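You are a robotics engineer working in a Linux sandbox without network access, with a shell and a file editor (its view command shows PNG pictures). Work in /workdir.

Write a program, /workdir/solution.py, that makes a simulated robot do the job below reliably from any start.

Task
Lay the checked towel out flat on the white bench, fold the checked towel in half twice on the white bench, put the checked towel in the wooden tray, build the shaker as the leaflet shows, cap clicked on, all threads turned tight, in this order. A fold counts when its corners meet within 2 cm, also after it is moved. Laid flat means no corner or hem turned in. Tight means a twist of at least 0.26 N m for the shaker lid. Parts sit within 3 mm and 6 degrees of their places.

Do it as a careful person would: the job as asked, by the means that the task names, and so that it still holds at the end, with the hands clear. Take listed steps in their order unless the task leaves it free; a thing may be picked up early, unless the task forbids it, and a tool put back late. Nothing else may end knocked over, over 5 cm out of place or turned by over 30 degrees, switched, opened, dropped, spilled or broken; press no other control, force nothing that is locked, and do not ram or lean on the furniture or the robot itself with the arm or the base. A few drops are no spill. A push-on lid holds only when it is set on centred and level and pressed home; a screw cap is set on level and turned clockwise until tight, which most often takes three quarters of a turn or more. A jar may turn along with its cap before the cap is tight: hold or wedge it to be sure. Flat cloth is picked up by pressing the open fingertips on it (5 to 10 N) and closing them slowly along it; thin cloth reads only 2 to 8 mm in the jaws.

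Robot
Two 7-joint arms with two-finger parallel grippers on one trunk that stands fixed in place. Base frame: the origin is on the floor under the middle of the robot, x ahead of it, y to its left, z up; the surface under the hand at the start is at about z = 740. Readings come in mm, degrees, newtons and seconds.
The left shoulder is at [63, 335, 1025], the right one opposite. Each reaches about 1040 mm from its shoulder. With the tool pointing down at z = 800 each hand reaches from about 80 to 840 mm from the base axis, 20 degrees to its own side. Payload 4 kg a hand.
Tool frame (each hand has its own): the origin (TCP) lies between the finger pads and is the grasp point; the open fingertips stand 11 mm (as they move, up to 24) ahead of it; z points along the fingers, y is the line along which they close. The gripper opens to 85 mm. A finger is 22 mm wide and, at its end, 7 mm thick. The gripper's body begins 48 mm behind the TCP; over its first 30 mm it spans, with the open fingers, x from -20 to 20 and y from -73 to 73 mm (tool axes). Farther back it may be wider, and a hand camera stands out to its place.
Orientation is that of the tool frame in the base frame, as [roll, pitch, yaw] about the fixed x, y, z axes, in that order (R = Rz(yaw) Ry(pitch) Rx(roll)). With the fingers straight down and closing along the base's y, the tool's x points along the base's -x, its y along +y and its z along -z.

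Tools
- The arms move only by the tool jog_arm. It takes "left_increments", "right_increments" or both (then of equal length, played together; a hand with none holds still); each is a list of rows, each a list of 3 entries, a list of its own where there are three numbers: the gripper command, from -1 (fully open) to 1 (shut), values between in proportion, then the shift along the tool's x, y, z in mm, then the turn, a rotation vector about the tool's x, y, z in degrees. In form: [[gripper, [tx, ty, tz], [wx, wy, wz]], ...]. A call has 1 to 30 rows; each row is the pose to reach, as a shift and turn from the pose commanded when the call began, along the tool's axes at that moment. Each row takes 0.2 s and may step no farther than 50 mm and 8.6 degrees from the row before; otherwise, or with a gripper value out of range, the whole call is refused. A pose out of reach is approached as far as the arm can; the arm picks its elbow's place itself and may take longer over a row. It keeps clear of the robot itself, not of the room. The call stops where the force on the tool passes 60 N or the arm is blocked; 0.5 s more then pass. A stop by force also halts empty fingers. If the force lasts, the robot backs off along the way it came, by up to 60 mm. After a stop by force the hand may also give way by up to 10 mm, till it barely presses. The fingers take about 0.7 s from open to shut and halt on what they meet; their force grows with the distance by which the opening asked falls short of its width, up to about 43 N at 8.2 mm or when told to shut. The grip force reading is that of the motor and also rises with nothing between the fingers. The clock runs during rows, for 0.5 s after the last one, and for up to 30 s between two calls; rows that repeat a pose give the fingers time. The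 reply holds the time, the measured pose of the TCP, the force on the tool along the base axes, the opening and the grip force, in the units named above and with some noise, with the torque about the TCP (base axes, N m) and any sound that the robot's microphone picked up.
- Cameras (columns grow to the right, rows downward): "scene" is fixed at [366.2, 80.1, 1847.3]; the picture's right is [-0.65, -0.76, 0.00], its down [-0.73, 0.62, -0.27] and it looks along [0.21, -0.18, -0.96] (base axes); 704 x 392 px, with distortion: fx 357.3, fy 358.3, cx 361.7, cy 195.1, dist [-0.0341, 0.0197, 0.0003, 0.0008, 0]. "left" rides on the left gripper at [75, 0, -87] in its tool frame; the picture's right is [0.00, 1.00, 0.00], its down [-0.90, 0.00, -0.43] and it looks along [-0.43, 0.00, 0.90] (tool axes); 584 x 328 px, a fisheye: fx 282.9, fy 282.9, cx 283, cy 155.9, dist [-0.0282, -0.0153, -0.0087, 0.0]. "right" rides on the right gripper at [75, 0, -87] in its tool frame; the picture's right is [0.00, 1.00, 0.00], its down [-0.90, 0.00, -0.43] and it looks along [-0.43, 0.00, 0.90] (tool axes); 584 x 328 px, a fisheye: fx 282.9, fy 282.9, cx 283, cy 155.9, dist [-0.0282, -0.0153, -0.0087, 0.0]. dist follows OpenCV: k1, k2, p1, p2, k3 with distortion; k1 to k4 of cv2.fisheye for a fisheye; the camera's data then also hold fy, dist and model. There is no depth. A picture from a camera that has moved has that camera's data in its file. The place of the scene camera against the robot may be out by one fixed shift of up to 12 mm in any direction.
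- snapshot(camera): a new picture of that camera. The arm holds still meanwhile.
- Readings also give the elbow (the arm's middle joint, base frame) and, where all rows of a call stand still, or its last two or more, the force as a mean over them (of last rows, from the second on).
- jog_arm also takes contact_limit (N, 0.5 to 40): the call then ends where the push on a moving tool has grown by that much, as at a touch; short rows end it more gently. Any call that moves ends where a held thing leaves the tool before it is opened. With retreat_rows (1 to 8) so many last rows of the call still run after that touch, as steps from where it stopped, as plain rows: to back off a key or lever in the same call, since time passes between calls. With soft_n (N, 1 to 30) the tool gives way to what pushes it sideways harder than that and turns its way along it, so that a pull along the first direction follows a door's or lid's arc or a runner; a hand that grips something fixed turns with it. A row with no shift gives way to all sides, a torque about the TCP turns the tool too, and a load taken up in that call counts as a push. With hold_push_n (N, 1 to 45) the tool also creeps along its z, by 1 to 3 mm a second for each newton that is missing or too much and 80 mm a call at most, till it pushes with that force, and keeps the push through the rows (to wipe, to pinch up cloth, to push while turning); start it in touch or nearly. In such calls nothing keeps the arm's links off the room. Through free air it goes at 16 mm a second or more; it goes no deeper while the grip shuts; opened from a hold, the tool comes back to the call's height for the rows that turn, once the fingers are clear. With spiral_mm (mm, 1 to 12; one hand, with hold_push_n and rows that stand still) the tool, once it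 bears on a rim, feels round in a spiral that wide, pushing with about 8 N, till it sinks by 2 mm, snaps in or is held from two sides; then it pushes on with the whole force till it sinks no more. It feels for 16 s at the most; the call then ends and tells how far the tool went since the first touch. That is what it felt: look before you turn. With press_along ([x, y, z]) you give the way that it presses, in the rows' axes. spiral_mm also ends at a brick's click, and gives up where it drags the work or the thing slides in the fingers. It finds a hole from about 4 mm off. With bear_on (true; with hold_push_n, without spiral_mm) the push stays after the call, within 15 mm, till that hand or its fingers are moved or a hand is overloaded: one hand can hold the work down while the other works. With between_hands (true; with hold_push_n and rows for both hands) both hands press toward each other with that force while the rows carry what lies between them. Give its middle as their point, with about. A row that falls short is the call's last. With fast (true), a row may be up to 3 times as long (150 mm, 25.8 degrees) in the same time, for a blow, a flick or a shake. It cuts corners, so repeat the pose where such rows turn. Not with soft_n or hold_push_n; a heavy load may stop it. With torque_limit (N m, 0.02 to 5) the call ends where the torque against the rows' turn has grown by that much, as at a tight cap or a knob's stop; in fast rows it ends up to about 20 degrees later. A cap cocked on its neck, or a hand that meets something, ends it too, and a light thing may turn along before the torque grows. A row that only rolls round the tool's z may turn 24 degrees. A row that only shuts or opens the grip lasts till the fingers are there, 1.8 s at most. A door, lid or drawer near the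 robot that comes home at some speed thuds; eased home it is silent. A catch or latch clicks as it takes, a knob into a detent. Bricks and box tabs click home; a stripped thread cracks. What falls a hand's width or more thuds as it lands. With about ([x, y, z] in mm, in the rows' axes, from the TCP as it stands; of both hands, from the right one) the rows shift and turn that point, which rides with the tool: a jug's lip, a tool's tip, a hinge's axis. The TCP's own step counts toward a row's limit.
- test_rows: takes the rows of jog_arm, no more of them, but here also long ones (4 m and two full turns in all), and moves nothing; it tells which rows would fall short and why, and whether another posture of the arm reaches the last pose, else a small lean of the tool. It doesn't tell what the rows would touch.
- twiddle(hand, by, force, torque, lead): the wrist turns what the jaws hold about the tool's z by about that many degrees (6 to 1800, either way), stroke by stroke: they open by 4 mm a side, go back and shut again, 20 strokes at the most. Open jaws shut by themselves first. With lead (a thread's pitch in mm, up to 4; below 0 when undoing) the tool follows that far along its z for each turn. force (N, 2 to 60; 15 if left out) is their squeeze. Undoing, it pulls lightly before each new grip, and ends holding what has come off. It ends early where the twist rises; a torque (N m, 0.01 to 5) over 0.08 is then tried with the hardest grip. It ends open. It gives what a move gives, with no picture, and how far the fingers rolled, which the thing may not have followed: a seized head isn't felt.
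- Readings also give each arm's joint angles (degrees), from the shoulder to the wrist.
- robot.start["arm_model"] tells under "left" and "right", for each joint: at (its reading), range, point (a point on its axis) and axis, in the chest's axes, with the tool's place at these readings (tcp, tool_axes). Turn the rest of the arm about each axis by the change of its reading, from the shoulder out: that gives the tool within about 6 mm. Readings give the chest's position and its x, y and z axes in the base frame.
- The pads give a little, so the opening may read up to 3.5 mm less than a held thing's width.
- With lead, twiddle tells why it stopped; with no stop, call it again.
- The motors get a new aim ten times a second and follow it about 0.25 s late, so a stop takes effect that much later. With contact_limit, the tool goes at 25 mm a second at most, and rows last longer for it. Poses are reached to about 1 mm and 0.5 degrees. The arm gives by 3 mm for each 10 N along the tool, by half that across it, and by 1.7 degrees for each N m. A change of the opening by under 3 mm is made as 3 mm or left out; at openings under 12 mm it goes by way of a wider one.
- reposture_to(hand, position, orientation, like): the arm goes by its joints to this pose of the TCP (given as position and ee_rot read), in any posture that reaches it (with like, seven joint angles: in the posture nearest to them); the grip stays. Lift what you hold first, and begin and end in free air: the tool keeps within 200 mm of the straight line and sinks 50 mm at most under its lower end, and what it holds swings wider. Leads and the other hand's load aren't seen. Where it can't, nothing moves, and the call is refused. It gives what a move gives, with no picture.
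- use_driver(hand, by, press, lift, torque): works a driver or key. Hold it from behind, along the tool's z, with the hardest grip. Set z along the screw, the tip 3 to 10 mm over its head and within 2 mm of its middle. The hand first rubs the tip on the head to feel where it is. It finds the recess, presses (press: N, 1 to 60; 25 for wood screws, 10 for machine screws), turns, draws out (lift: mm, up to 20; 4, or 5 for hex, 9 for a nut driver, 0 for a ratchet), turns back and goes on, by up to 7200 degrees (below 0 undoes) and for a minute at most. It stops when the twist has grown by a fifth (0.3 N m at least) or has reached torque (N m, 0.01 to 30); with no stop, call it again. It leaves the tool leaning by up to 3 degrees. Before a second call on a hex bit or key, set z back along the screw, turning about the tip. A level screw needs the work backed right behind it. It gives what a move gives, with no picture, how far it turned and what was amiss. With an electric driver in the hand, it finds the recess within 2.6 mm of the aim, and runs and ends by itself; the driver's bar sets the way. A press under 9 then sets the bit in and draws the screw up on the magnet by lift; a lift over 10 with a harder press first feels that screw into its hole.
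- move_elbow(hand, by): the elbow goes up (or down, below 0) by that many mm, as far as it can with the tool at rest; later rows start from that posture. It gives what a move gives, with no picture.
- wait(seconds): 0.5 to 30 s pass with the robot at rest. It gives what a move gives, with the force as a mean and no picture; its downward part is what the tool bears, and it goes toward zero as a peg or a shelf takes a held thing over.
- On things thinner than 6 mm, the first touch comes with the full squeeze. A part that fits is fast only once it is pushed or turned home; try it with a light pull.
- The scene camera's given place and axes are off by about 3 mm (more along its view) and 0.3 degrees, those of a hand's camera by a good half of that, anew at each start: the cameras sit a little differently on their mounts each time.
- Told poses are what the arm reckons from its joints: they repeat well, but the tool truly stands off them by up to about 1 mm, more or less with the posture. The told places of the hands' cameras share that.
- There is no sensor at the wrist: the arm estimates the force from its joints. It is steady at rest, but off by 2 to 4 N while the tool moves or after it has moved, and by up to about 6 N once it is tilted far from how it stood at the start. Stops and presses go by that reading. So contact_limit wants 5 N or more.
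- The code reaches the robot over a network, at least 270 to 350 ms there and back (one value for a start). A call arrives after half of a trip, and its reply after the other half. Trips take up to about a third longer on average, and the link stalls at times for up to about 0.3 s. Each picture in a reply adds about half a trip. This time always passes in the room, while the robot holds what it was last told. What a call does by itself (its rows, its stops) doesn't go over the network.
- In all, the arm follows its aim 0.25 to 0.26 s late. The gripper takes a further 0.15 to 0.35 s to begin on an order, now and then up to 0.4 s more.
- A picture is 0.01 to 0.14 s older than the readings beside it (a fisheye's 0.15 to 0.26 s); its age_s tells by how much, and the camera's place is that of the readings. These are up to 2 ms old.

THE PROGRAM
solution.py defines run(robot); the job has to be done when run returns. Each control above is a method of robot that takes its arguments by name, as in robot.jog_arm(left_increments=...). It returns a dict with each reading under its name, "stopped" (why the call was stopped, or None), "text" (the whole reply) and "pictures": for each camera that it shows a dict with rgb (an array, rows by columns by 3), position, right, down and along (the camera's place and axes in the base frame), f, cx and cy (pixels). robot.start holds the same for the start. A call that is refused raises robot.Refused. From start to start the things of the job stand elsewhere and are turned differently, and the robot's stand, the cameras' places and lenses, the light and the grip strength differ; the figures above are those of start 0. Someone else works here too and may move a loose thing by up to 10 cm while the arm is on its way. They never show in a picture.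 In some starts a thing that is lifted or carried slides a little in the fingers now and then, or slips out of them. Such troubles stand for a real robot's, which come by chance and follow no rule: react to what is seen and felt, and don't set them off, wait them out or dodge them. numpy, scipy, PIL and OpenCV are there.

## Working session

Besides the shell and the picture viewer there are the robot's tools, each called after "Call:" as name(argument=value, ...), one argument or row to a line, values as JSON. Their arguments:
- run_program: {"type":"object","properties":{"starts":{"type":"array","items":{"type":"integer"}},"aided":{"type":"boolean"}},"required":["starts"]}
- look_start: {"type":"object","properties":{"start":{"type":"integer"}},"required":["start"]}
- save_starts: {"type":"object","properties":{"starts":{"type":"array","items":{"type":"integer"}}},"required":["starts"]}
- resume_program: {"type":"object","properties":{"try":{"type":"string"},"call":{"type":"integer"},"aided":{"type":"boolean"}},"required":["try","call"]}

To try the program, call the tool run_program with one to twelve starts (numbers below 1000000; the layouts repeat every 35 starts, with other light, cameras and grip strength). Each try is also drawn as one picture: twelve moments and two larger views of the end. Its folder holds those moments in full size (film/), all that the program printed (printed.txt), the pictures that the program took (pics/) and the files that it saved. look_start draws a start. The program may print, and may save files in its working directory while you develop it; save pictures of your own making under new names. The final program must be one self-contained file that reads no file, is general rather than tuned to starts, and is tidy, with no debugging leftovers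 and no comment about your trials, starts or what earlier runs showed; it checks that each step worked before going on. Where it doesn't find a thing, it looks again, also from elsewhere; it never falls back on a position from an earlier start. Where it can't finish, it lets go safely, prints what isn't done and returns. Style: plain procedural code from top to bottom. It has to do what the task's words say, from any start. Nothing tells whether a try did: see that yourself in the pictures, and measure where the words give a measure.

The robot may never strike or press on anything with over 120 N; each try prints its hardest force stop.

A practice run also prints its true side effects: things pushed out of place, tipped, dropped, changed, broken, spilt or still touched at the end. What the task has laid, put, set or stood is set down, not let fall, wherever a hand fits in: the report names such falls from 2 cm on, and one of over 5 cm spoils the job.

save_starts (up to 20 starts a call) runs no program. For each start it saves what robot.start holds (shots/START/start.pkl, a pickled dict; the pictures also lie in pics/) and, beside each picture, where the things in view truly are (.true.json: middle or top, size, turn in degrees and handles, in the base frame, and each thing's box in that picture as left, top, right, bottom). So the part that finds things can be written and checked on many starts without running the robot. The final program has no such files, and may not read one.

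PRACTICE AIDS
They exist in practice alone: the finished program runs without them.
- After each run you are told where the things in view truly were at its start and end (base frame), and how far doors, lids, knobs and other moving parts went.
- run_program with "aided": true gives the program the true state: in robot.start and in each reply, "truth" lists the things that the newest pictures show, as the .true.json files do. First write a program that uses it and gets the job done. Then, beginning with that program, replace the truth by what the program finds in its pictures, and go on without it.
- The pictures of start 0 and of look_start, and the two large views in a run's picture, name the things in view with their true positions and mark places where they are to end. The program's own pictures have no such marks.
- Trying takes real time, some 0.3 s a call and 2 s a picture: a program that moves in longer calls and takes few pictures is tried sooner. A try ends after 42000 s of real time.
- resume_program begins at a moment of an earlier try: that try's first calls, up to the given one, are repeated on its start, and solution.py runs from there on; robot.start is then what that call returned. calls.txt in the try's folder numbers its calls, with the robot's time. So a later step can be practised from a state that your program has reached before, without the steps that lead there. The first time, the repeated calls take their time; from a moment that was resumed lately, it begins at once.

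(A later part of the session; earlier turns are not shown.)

```bash
cd /workdir; ls; wc -l *.py
```

```text
base.py
c2.py
c3.py
c4.py
cloth.py
ds.py
eyes.py
eyes2.py
lg.sh
lib0.py
mkwhich.py
mock.py
mont.py
ov.py
pics
pv.py
runs
see.py
sh.py
shots
sm.py
sm2.py
solution.py
start0
t1.py
t10.py
t11.py
t12.py
t13.py
t14.py
t15.py
t16.py
t17.py
t18.py
t19.py
t2.py
t20.py
t21.py
t3.py
t4.py
t5.py
t6.py
t7.py
t8.py
t9.py
tc.py
vt.py
vt1.py
vt2.py
vt3.py
vt4.py
vt5.py
vt6.py
which.py
   174 base.py
   174 c2.py
   192 c3.py
   193 c4.py
   135 cloth.py
    23 ds.py
   177 eyes.py
   153 eyes2.py
    27 lib0.py
    13 mkwhich.py
    67 mock.py
    14 mont.py
    36 ov.py
    18 pv.py
   125 see.py
   165 sh.py
    15 sm.py
    15 sm2.py
   739 solution.py
    17 t1.py
   178 t10.py
    78 t11.py
    71 t12.py
    32 t13.py
    89 t14.py
    39 t15.py
   111 t16.py
   107 t17.py
   154 t18.py
   167 t19.py
    27 t2.py
   240 t20.py
   225 t21.py
    43 t3.py
    33 t4.py
    15 t5.py
    42 t6.py
   159 t7.py
   134 t8.py
   134 t9.py
   128 tc.py
     8 vt.py
    33 vt1.py
    14 vt2.py
    21 vt3.py
    15 vt4.py
    13 vt5.py
     8 vt6.py
    22 which.py
  4812 total
```

```bash
cd /workdir; cat base.py; cat which.py
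```

```text
import math
import time
import numpy as np
import cv2
from scipy.spatial.transform import Rotation as Rot
from scipy.optimize import least_squares

S = {}
LOG = open("log.txt", "w")
T0 = time.time()


def log(*a):
    print(*a, file=LOG, flush=True)


def rotz(deg):
    return Rot.from_euler("z", deg, degrees=True).as_matrix()


def rotv(v):
    return Rot.from_rotvec(np.asarray(v, float), degrees=True).as_matrix()


def down(yaw):
    return rotz(yaw) @ np.diag([1.0, -1.0, -1.0])


def note(reply, hands=("left", "right")):
    S["last"] = reply
    S["n"] = S.get("n", 0) + 1
    for h in hands:
        log(S["n"], "t", reply["t"], "w%.0f" % (time.time() - T0), h[0], reply[h + "_position"], reply[h + "_ee_rot"], "F", reply[h + "_force"], "M", reply[h + "_moment"], "gap", reply[h + "_finger_gap"], reply[h + "_finger_force"], "q", [round(v) for v in reply[h + "_joint angles"]], "el", [round(v) for v in reply[h + "_elbow"]], reply["stopped"] or "")
    for line in reply["text"].split("\n"):
        if not line.startswith(("t:", "left_", "right_", "chest", "left joints allow", "right joints allow", "hardest", "stops so far", "stopped")):
            log("    >>", line)
    return reply


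def pos(hand):
    return np.array(S["last"][hand + "_position"], float)


def rot(hand):
    return Rot.from_euler("xyz", S["last"][hand + "_ee_rot"], degrees=True).as_matrix()


def gap(hand):
    return S["last"][hand + "_finger_gap"]


def force(hand):
    return np.array(S["last"][hand + "_force"], float)


def joints(hand):
    return np.array(S["last"][hand + "_joint angles"], float)


def grip_for(mm):
    return float(np.clip(1 - 2 * mm / 85.0, -1, 1))


def forward(hand, q):
    m = S["model"][hand]
    r, t = np.eye(3), np.array(S["chest"], float)
    points = []
    for a, p, at, qi in zip(m["axis"], m["point"], m["at"], q):
        p = np.array(p)
        points.append(r @ p + t)
        ri = rotv(np.array(a) / np.linalg.norm(a) * (qi - at))
        t = t + r @ (p - ri @ p)
        r = r @ ri
    return r @ np.array(m["tcp"]) + t, r @ np.array(m["tool_axes"]).T, points


def posture(hand, p, r, q0=None):
    lim = np.array(S["model"][hand]["range"])
    best = None
    sh = np.array(S["model"][hand]["point"][1])
    az = math.degrees(math.atan2(p[1] - sh[1], p[0] - sh[0]))
    sign = S["model"][hand]["axis"][0][2]
    for q7 in ((0, 110, -110) if q0 is None else (None,)):
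        start = np.array([az * sign, 25, 0, 85, 0, 70, q7], float) if q0 is None else np.clip(q0, lim[:, 0] + 4, lim[:, 1] - 4)

        def res(q):
            pp, rr, _ = forward(hand, q)
            return np.r_[pp - p, 5 * Rot.from_matrix(rr @ r.T).as_rotvec(degrees=True), 0.05 * q[2]]
        f = least_squares(res, start, bounds=(lim[:, 0] + 3, lim[:, 1] - 3), max_nfev=40)
        if best is None or f.cost < best.cost - 0.1:
            best = f
        if best.cost < 0.05:
            break
    return best.x, best.cost


def by_joints(hand, q, p=None, r=None):
    if p is None:
        p, r, _ = forward(hand, q)
    return note(S["robot"].reposture_to(hand=hand, position=[float(v) for v in p], orientation=[float(v) for v in Rot.from_matrix(r).as_euler("xyz", degrees=True)], like=[float(v) for v in q]), [hand])


def repose(hand, p, r):
    p = np.array(p, float)
    q, cost = posture(hand, p, r)
    q0 = joints(hand)
    log("repose", hand, np.round(q), round(cost, 2))
    try:
        return by_joints(hand, q, p, r)
    except S["robot"].Refused:
        log("   >> REFUSED repose")
        return move(hand, p, r)


def tip_reach(g):
    return math.sqrt(57 ** 2 - (g / 2 - 5.5) ** 2) - 33


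def rows_for(hand, path):
    p0, r0 = pos(hand), rot(hand)
    return [[grip_for(g), [float(v) for v in r0.T @ (p - p0)], [float(v) for v in Rot.from_matrix(r0.T @ r).as_rotvec(degrees=True)]] for p, r, g in path]


def play(paths, **kw):
    fine = {h: [(pos(h), rot(h), 0)] for h in paths}
    for row in zip(*paths.values()):
        n = max(len(line(*fine[h][-1][:2], *to, step=48)) for h, to in zip(paths, row))
        for h, to in zip(paths, row):
            fine[h] += line(*fine[h][-1][:2], *to, step=48, n=n)
    paths = {h: path[1:] for h, path in fine.items()}
    n = len(next(iter(paths.values())))
    for i in range(0, n, 30):
        note(S["robot"].jog_arm(**{h + "_increments": rows_for(h, pa[i:i + 30]) for h, pa in paths.items()}, **kw), list(paths))
        for h, pa in paths.items():
            S[h] = pa[i:i + 30][-1][2]
        if S["last"]["stopped"]:
            break
    return S["last"]


def line(p0, r0, p, r, g, step=45, n=None):
    w = Rot.from_matrix(r @ r0.T).as_rotvec(degrees=True)
    n = max(n or 1, math.ceil(np.linalg.norm(p - p0) / step), math.ceil(np.linalg.norm(w) / 7.5))
    return [(p0 + (p - p0) * k / n, rotv(w * k / n) @ r0, g) for k in range(1, n + 1)]


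def move(hand, p=None, r=None, g=None, step=45, **kw):
    p0, r0 = pos(hand), rot(hand)
    return play({hand: line(p0, r0, p0 if p is None else np.array(p, float), r0 if r is None else r, S[hand] if g is None else g, step)}, **kw)


def snap(cam):
    S["n"] = S.get("n", 0) + 1
    log(S["n"], "snap", cam)
    return S["robot"].snapshot(camera=cam)["pictures"][cam]


def init(robot):
    S.update(n=0, robot=robot, last=robot.start, model=MODEL0 if "arm_model" not in robot.start else robot.start["arm_model"], chest=robot.start["chest position"])
    for h in ("left", "right"):
        S[h] = gap(h) if gap(h) > 8 else 0


MODEL0 = {'left': {'at': [29.48, 23.98, -8.57, 58.93, 3.53, 97.29, 143.11], 'range': [[-175.0, 175.0], [-126.0, 126.0], [-175.0, 175.0], [2.0, 145.0], [-175.0, 175.0], [-117.0, 117.0], [-175.0, 175.0]], 'point': [[60.0, 330.0, -128.4], [62.6, 334.7, 0.0], [140.2, 298.1, 192.2], [210.8, 251.0, 384.8], [372.3, 121.9, 411.7], [456.3, 58.7, 425.2], [456.3, 58.6, 257.8]], 'axis': [[0.0, 0.0, -1.0], [0.4922, 0.8705, 0.0], [0.3538, -0.2, 0.9137], [0.6052, 0.7938, -0.0605], [0.7934, -0.5952, 0.1273], [0.6, 0.8, 0.0005], [0.0006, 0.0002, -1.0]], 'slides': [False, False, False, False, False, False, False], 'tcp': [456.3, 58.6, 115.7], 'tool_axes': [[-1.0, -0.0004, -0.0006], [-0.0004, 1.0, 0.0002], [0.0006, 0.0002, -1.0]]}, 'right': {'at': [-30.87, 19.78, -52.69, 83.7, 15.72, 84.19, 158.25], 'range': [[-175.0, 175.0], [-126.0, 126.0], [-175.0, 175.0], [2.0, 145.0], [-175.0, 175.0], [-117.0, 117.0], [-175.0, 175.0]], 'point': [[60.0, -330.0, -128.4], [57.2, -334.6, 0.0], [115.1, -376.6, 198.0], [174.1, -407.4, 397.6], [364.6, -324.8, 378.4], [462.4, -285.5, 367.7], [462.5, -285.4, 200.3]], 'axis': [[0.0, 0.0, 1.0], [0.513, 0.8584, 0.0], [-0.2905, 0.1736, -0.941], [-0.3315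, 0.9043, 0.2692], [-0.9241, -0.3687, 0.1007], [-0.3706, 0.9288, -0.0003], [-0.0007, 0.0001, 1.0]], 'slides': [False, False, False, False, False, False, False], 'tcp': [462.6, -285.4, 58.2], 'tool_axes': [[-1.0, -0.0001, -0.0007], [-0.0001, 1.0, -0.0001], [0.0007, -0.0001, -1.0]]}}


def run(robot):
    init(robot)
    try:
        main(robot)
    except Exception:
        import traceback
        log(traceback.format_exc())
        print("EXC", traceback.format_exc().split("\n")[-2][:80])
TAB={3: [458.6, 39.6, 439.6, -319.6, 286.5, -81.1, 1806.8, 365.5, -319.3, 1221.8, 383.4, 38.1, 1241.5], 83: [452.1, 84.0, 455.4, -297.4, 276.9, 184.7, 1847.9, 379.1, -298.2, 1189.0, 376.2, 85.9, 1196.6], 106: [452.9, 77.6, 396.0, -234.2, 401.2, -282.0, 1819.9, 321.4, -233.2, 1191.2, 379.0, 76.0, 1210.0], 23: [459.9, 0.7, 427.7, -458.0, 380.5, -225.5, 1843.3, 351.8, -458.7, 1227.4, 384.1, 1.9, 1228.3], 33: [374.1, 32.1, 455.4, -431.2, 213.6, 121.2, 2143.4, 380.6, -430.3, 1199.7, 299.7, 31.1, 1131.9], 8: [372.3, 54.1, 473.4, -378.0, 274.5, 5.9, 1838.5, 399.0, -378.7, 1167.7, 295.7, 53.9, 1224.8], 5: [455.3, 66.7, 416.2, -349.8, 248.1, -9.9, 1777.4, 340.4, -350.3, 1195.5, 379.5, 68.1, 1146.1], 17: [457.9, -32.6, 458.7, -464.8, 223.7, 702.2, 1211.0, 384.8, -464.9, 1206.0, 382.5, -34.4, 1240.3], 26: [459.3, 19.1, 448.1, -307.7, 381.7, -55.7, 1829.1, 373.5, -307.0, 1158.5, 384.3, 17.6, 1241.3], 27: [436.9, 143.4, 460.0, -289.3, 149.7, -3.6, 2157.5, 384.2, -290.8, 1149.1, 360.7, 145.1, 1204.2], 21: [456.7, 48.9, 469.9, -414.9, 211.0, 153.1, 2140.1, 395.6, -416.1, 1130.8, 379.9, 48.6, 1241.2], 71: [454.7, 69.6, 497.6, -381.9, 525.5, -814.3, 1468.2, 423.3, -382.0, 1166.8, 378.0, 68.5, 1138.6], 9: [542.5, -32.1, 411.7, -355.3, 339.1, -903.2, 1418.5, 336.3, -355.7, 1235.2, 466.5, -30.8, 1166.9],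 48: [540.6, 58.3, 440.6, -319.0, 283.2, -32.7, 1882.2, 364.5, -318.4, 1207.6, 466.3, 59.0, 1170.5], 2: [454.6, 67.7, 392.2, -376.8, 400.7, 54.4, 1824.1, 317.6, -375.9, 1223.9, 380.7, 66.5, 1169.4], 11: [458.8, -29.2, 431.4, -455.2, 193.7, -16.9, 1804.3, 355.4, -454.6, 1139.1, 385.5, -27.9, 1241.2], 25: [457.2, 54.5, 375.3, -266.1, 392.9, -8.4, 1838.5, 299.3, -266.0, 1212.6, 382.8, 55.7, 1241.1], 13: [449.1, 102.0, 402.3, -365.6, 257.3, 27.5, 1871.4, 326.6, -366.5, 1231.6, 372.7, 103.5, 1164.5], 6: [371.1, 60.4, 380.6, -258.3, 313.2, -68.9, 1855.9, 304.8, -259.1, 1203.2, 295.4, 62.3, 1238.7], 14: [448.7, 101.7, 384.8, -251.4, 112.4, 3.1, 2161.6, 310.6, -252.6, 1233.5, 372.2, 100.8, 1168.9], 19: [539.4, 65.8, 403.3, -422.3, 295.2, -149.4, 1825.4, 327.2, -422.2, 1182.4, 465.3, 67.6, 1166.4], 29: [434.0, 151.6, 474.8, -264.4, 130.1, -592.7, 1975.2, 400.6, -263.3, 1148.7, 359.9, 150.3, 1225.0], 223: [538.5, 73.3, 387.7, -247.7, 17.6, 97.9, 2151.6, 313.2, -248.3, 1198.9, 461.8, 72.0, 1151.2], 30: [452.0, 81.3, 440.1, -319.2, 55.9, 25.2, 2162.0, 364.1, -318.5, 1196.4, 378.8, 82.4, 1205.0], 72: [457.4, 45.9, 408.8, -358.3, 229.6, -491.0, 2117.8, 333.7, -357.4, 1200.6, 383.4, 45.9, 1237.4], 142: [541.1, 51.0, 454.0, -467.7, 265.8, -58.4, 1801.9, 379.3, -468.8, 1193.3, 464.0, 50.8, 1183.5], 24: [538.7, 71.8, 429.7, -333.5, 231.4, -6.6, 1827.2, 354.6, -332.0, 1221.3, 465.3, 70.4, 1173.4], 36: [449.3, 98.1, 460.0, -289.4, 315.0, 9.0, 1821.5, 384.6, -290.2, 1152.8, 372.8, 99.4, 1140.1], 118: [541.7, 38.2, 439.0, -320.0, 265.7, -74.7, 1877.9, 365.1, -319.5, 1139.5, 467.1, 36.5, 1187.1], 188: [448.4, 99.7, 457.6, -293.6, 286.2, 78.3, 1872.9, 381.9, -292.6, 1157.6, 374.4, 100.7, 1205.3], 7: [539.9, 61.0, 442.4, -316.3, 347.7, -41.8, 1821.9, 368.1, -315.6, 1207.0, 465.4, 59.5, 1171.8],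 0: [456.6, 58.6, 462.7, -285.5, 366.2, 80.1, 1847.3, 386.7, -284.8, 1170.0, 382.4, 59.3, 1228.1], 141: [453.7, 73.3, 452.7, -299.7, 350.8, -16.2, 1834.1, 376.8, -299.6, 1158.3, 379.6, 74.7, 1141.8], 31: [459.7, 22.2, 440.3, -318.6, 314.2, 556.4, 1552.8, 365.1, -317.5, 1163.8, 386.1, 20.8, 1241.0], 22: [369.5, 65.9, 482.6, -398.0, 323.6, -80.4, 1822.6, 406.5, -399.1, 1164.2, 293.6, 67.4, 1223.5], 20: [459.1, -22.4, 459.7, -378.3, 169.2, 650.5, 1416.7, 384.6, -377.5, 1174.2, 385.5, -23.1, 1241.1], 10: [580.1, 34.1, 421.6, -343.3, 222.6, -36.4, 1844.9, 347.2, -342.6, 1199.5, 505.7, 32.5, 1143.9], 18: [441.3, 132.3, 472.4, -331.3, 163.4, 168.3, 2168.0, 396.6, -330.9, 1172.9, 367.2, 133.1, 1201.7], 15: [541.8, 42.8, 454.8, -297.4, 252.1, -809.5, 1960.2, 378.6, -298.2, 1190.2, 466.2, 44.5, 1178.7], 32: [444.9, 116.5, 486.5, -312.5, 408.6, -35.3, 1854.2, 411.7, -314.0, 1152.3, 367.8, 116.7, 1151.6], 37: [460.3, -10.5, 475.7, -524.6, 326.7, -237.5, 1825.0, 400.7, -523.3, 1146.7, 386.9, -11.3, 1241.0], 12: [445.0, 115.5, 463.6, -283.4, 237.3, 9.6, 1801.9, 388.7, -284.6, 1176.2, 368.3, 115.8, 1162.9], 107: [538.3, 73.5, 415.8, -350.2, 383.3, 618.1, 1398.0, 341.4, -349.9, 1192.0, 463.1, 72.3, 1151.7], 16: [460.3, 0.5, 430.2, -456.0, 299.2, -91.5, 1840.2, 355.3, -457.0, 1203.4, 383.5, 0.3, 1240.8], 4: [455.9, 58.0, 463.6, -282.9, 199.4, 32.2, 1803.9, 389.6, -283.1, 1186.6, 380.7, 56.5, 1241.2], 1: [360.8, 107.8, 459.0, -291.3, 373.5, -20.6, 1840.6, 384.5, -290.7, 1189.9, 285.7, 106.3, 1235.7], 28: [458.7, 33.1, 433.2, -327.5, 257.4, 607.1, 1425.0, 357.5, -328.6, 1198.6, 382.7, 34.8, 1239.0], 34: [438.4, 138.8, 481.0, -252.3, 325.9, 41.8, 1820.7, 405.4, -253.4, 1147.4, 361.8, 140.2, 1133.4], 153: [540.7, 56.0, 447.0, -309.6, 276.4, 52.1, 1873.9, 370.9, -309.0, 1209.9, 466.4, 57.0, 1181.0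]}
def which(robot):
    st=robot.start
    v=np.array(st['left_position'][:2]+st['right_position'][:2]+list(st['pictures']['scene']['position'])+list(st['pictures']['right']['position'])+list(st['pictures']['left']['position']))
    return min(TAB,key=lambda s:np.linalg.norm(np.array(TAB[s])-v))
def tru(name,reply=None):
    for t in (reply or S['last']).get('truth',[]):
        if t['name']==name: return t
def tw(tag='',cam=None):
    r=S['last']
    if cam:
        S['n']+=1;r=S['shot']=S['robot'].snapshot(camera=cam)
    t=tru('checked towel',r)
    if t: log('   TW',tag,S['n'],[[int(a) for a in c] for c in t['own_corners']],t['lies_open'],t['top_z'])
    return np.array(t['own_corners']) if t else None
def unit(v):
    v=np.array(v,float);return v/np.linalg.norm(v)
def yaw_for(axis,near):
    y=math.degrees(math.atan2(axis[1],axis[0]))+90
    return (y-near+90)%180-90+near
def mirror(p,a,b):
    u=unit(b-a);d=p-a;return a+2*(d@u)*u-d
```

```bash
cd /workdir; cat c4.py
```

```text
SHOULDER = {"left": np.array([63.0, 335.0, 1025.0]), "right": np.array([63.0, -335.0, 1025.0])}
UP = np.array([0.0, 0.0, 1.0])
H = ("left", "right")
AIM = {}


def azimuth(hand, p):
    d = np.asarray(p)[:2] - SHOULDER[hand][:2]
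    return math.degrees(math.atan2(d[1], d[0]))


def heading(deg):
    return np.array([math.cos(math.radians(deg)), math.sin(math.radians(deg)), 0.0])


def lean(hand, p, yaw, base=(0, 0, 0)):
    axis = heading(azimuth(hand, p) - 90)
    r0 = rotv(base) @ down(yaw)
    span = lambda t: np.linalg.norm(p - 309.5 * (rotv(axis * t) @ r0)[:, 2] - SHOULDER[hand])
    t = 0.0
    while span(t) > 720 and t < 75:
        t += 0.5
    while span(t) < 310 and t > -45:
        t -= 0.5
    return rotv(axis * t) @ r0


def tip(hand):
    return pos(hand) + 24 * rot(hand)[:, 2]


def tip_pose(hand, t, yaw, base=(0, 0, 0), g=0):
    r = lean(hand, t + 24 * UP, yaw, base)
    return t - tip_reach(g) * r[:, 2], r


def glide(goals, g=None):
    n = max(len(line(pos(h), rot(h), p, r, 0)) for h, (p, r) in goals.items())
    play({h: line(pos(h), rot(h), p, r, S[h] if g is None else g, n=n) for h, (p, r) in goals.items()})


def both_to(goals, g=None):
    turning = [h for h, (p, r) in goals.items() if Rot.from_matrix(r @ rot(h).T).magnitude() > 0.9]
    if turning and len(goals) == 2 and abs(pos('left')[1] - pos('right')[1]) < 150:
        glide({h: (p, lean(h, p, *AIM[h])) for h, (p, r) in goals.items()}, g)
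    for h in turning:
        repose(h, np.r_[pos(h)[:2], max(pos(h)[2] - 40, 900)] if len(goals) == 2 else np.r_[goals[h][0][:2], 900], goals[h][1])
    glide(goals, g)


def pinch(spots, g0, push=7):
    AIM.update({h: s[1:] for h, s in spots.items()})
    goal = {h: tip_pose(h, np.r_[c, 748.0], yaw, base, g0) for h, (c, yaw, base) in spots.items()}
    n = max(3, max(math.ceil(np.linalg.norm(p - pos(h)) / 18) for h, (p, r) in goal.items()))
    play({h: line(pos(h), rot(h), p, r, g0, n=n) + [(p, r, g0)] * 2 for h, (p, r) in goal.items()})
    f = float(np.clip(push + np.mean([force(h)[2] for h in spots]), push - 3, push + 7))
    paths = {}
    for h in spots:
        p, r = pos(h), rot(h)
        paths[h] = [(p, r, g0)] * (3 + push // 6) + [(p + r[:, 2] * (tip_reach(g0) - tip_reach(g)), r, g) for g in np.linspace(g0, 13, int((g0 - 13) / 5) + 1)[1:]]
    play(paths, hold_push_n=f)
    clamp(list(spots))
    log("   NIP", g0, [(h, gap(h), S["last"][h + "_finger_force"]) for h in spots])
    return all(gap(h) > 0.5 for h in spots)


def clamp(hands):
    play({h: [(pos(h), rot(h), 6), (pos(h) + 3 * UP, rot(h), 6), (pos(h) + 3 * UP, rot(h), 0), (pos(h) + 3 * UP, rot(h), 0)] for h in hands})
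    for _ in range(3):
        weak = [h for h in hands if S["last"][h + "_finger_force"] < 19]
        if weak:
            log('   >> weak', [(gap(h), S["last"][h + "_finger_force"]) for h in weak])
            play({h: [(pos(h) + UP, rot(h), gap(h) + 4), (pos(h) + UP, rot(h), 0), (pos(h) + UP, rot(h), 0)] for h in weak})


def take(spots, gs, push=7):
    both_to({h: tip_pose(h, np.r_[c, 800], yaw, base) for h, (c, yaw, base) in spots.items()}, gs[0])
    for g in gs:
        if pinch(spots, g, push):
            return
        spots = {h: s for h, s in spots.items() if gap(h) <= 0.5}
        play({h: [(pos(h), rot(h), g)] * 2 for h in spots})
    raise RuntimeError("no cloth")


def sweep(curves, n, yaws={}, bases={}):
    paths = {}
    for h, curve in curves.items():
        t0, (y0, b0) = tip(h), AIM[h]
        AIM[h] = y1, b1 = yaws.get(h, y0), bases.get(h, b0)
        turn = (y1 - y0 + 180) % 360 - 180
        fix = Rot.from_matrix(rot(h) @ tip_pose(h, t0, y0, b0)[1].T).as_rotvec(degrees=True)
        paths[h] = []
        for s in np.arange(1, n + 1) / n:
            t = curve(s, t0)
            r = rotv(fix * (1 - s)) @ tip_pose(h, t, y0 + turn * s, np.multiply(b0, 1 - s) + np.multiply(b1, s))[1]
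            paths[h].append((t - 24 * r[:, 2], r, 0))
    play(paths)
    if any(gap(h) < 0.4 for h in curves):
        tw("LOST", "scene")
        raise RuntimeError("lost")


def straight(to):
    return lambda s, t0: t0 + (np.array(to) - t0) * s


def trail(to, power=1.35):
    return lambda s, t0: t0 + (np.array(to) - t0) * np.array([1 - (1 - s) ** power] * 2 + [s])


def let_go(hands, g=30, up=90):
    play({h: [(pos(h), rot(h), g)] * 3 + line(pos(h), rot(h), pos(h) + (UP - rot(h)[:, 2]) * up / 2, rot(h), g, n=5) for h in hands})


def unpinch(hands, out, shift=24, push=6, g1=43):
    play({h: [(pos(h), rot(h), 0)] * 2 for h in hands})
    f = float(np.clip(push + np.mean([force(h)[2] for h in hands]), 4, 14))
    play({h: [(pos(h), rot(h), 0)] * 3 + [(pos(h) + out * shift * g / 45, rot(h), g) for g in [13, *range(13, g1 + 1, 6), g1]] for h in hands}, hold_push_n=f)
    let_go(hands, g1, 70)


def look(c, tag, z=1000):
    g = {h: (np.r_[c + [0, s * 125], z], rotv([-25 * s, 0, 0]) @ down(-90 * s)) for h, s in zip(H, (1, -1))}
    both_to({h: g[h] for h in (H[::-1] if tag == 'start' else H)}, 85)
    a = snap('left')
    T = tw(tag, 'right')[:, :2]
    S['pics'] = [a, S['shot']['pictures']['right']]
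    return T


Z0 = (0, 0, 0)
def unfold(o, v):
    if joints("right")[1] < 0 or S["last"]["right_elbow"][1] < -450:
        note(S["robot"].move_elbow(hand="right", by=120), ["right"])
    repose('left', [430, 200, 1080], down(-120))
    c=o + [-130, -325]
    repose('right', np.r_[c-[0,125],1000], rotv([25, 0, 0]) @ down(90))
    A, B, C, D = look(c, 'start')
    lf = tru('shaker leaflet', S['shot']); d = math.radians(lf['yaw'] + 90)
    foot = min(lf['centre'][0] - 96.5 / math.cos(d) - math.tan(d) * (o[1] - 315 + y - lf['centre'][1]) for y in (-156, 156))
    edge = o[0] - 350; far = min(foot - 6, edge + 465); log('   >> foot', foot - o[0], 'far', far - o[0])
    o = A + [333, 167]
    take({'left': (o + [-97, -186], -90, Z0), 'right': (o + [-60, -466], 90, Z0)}, (50, 58, 66))
    yl = o[1] - 186; yr = o[1] - 462
    sweep({'left': straight([o[0] - 130, yl, 1030]), 'right': straight([o[0] - 130, yr, 1065])}, 12)
    sweep({'left': straight([o[0] + 30, yl, 1010]), 'right': straight([o[0] + 30, yr, 1045])}, 7)
    sweep({'left': trail([o[0] - 225, yl, 775]), 'right': trail([o[0] - 260, yr, 800])}, 14)
    let_go(H, 45, 80)
    A, B, C, D = look(o + [-150, -325], 'l1')
    w = unit(A - B); u = -np.array([w[1], -w[0]])
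    i, g = v['hem']
    take({'left': (A + u * i - w * 12, yaw_for(u, -90), Z0), 'right': (B + u * i + w * 12, yaw_for(u, 90), Z0)}, (g, g + 6, g + 12))
    tw('l2 pinched', 'right')
    d = min(288, np.linalg.norm(tip('left') - tip('right')))
    ys = (o[1] - 315 + d / 2, o[1] - 315 - d / 2)
    to = lambda how, x, z, *a: {h: how([x, y, z], *a) for h, y in zip(H, ys)}
    sweep(to(trail, edge - 25, 1185, 0.8), 22, {'left': -90, 'right': 90})
    sweep(to(straight, edge - 20, 1000), 6)
    sweep(to(trail, far - i - 12, 765, 1.0), 22)
    sweep(to(straight, far - i - 12, 748), 2)
    if v['un']:
        unpinch(H, np.array([1, 0, 0.]), v['un'])
    else:
        play({h: [(pos(h), rot(h), 14)] * 2 + line(pos(h), rot(h), pos(h) + [22, 0, 0], rot(h), 14, n=4) + line(pos(h) + [22, 0, 0], rot(h), pos(h) + [5, 0, 70], rot(h), 30, n=4) for h in H})
    T = look(o + [-130, -315], 'flat')
    if tru('checked towel', S['shot'])['lies_open'] < 0.9: raise RuntimeError('not flat')
    return T, edge


def fold1(o, v, T, edge):
    L = lattice(S['pics'], 742); I = np.array(list(L))
    i1 = max(i for i in I[:, 0] if (I[:, 0] == i).sum() >= 4); j1 = max(j for j in I[:, 1] if (I[:, 1] == j).sum() >= 5)
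    rows = [i for i in set(I[:, 0]) if (i, j1) in L and (i, j1 - 7) in L]
    im = min(rows, key=lambda i: abs(L[i, j1][0] + L[i, j1 - 7][0] - T[:, 0].sum() / 2))
    log('   >> rows', i1 - im, sorted(int(i - im) for i in rows))
    a, b = L[im, j1], L[im, j1 - 7]; w = unit(a - b); u = np.array([w[1], -w[0]])
    log('   >> mid', a, b, (T[0]+T[3])/2, (T[1]+T[2])/2)
    take({'left': (a + u * 4 - w * 13, yaw_for(u, -90), Z0), 'right': (b + u * 5 - w * v['rin'], yaw_for(u, 90), Z0)}, (44, 50, 56))
    d = np.linalg.norm(tip('left') - tip('right'))
    t = tru('linen tray', S['robot'].start)
    rim = min(c[1] for c in [np.array(t['top']) + rotz(t['yaw']) @ [110, k, 0] for k in np.linspace(-145, 145, 30)] if c[0] < edge + 230 or c[0] < t['top'][0] - 120)
    S['rim'] = rim; cy = min(o[1] - 305, rim - 157 - 26); log('   >> cy', cy - o[1], rim - o[1])
    ys = (cy + 139, cy + 139 - d)
    to = lambda how, x, z, *a: {h: how([x, y, z], *a) for h, y in zip(H, ys)}
    sweep(to(straight, tip('left')[0], 990), 10, {'left': -90, 'right': 90})
    sweep(to(straight, edge - 40, 990), 9)
    sweep(to(straight, edge - 20, 900), 4)
    hem = edge - v['hang']
    k = v['skew']; turn = math.degrees(math.asin(k / d))
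    sweep({'left': trail([hem + 204, ys[0], 752], 1.0), 'right': trail([hem + 204 + k, ys[0] - math.sqrt(d * d - k * k), 752], 1.0)}, 18, {'left': -90 + turn, 'right': 90 + turn}, {h: (0, 20, 0) for h in H})
    let_go(H, 30, 80)
    return look(np.array([max(hem + 185, 400), cy]), 'f1')
```

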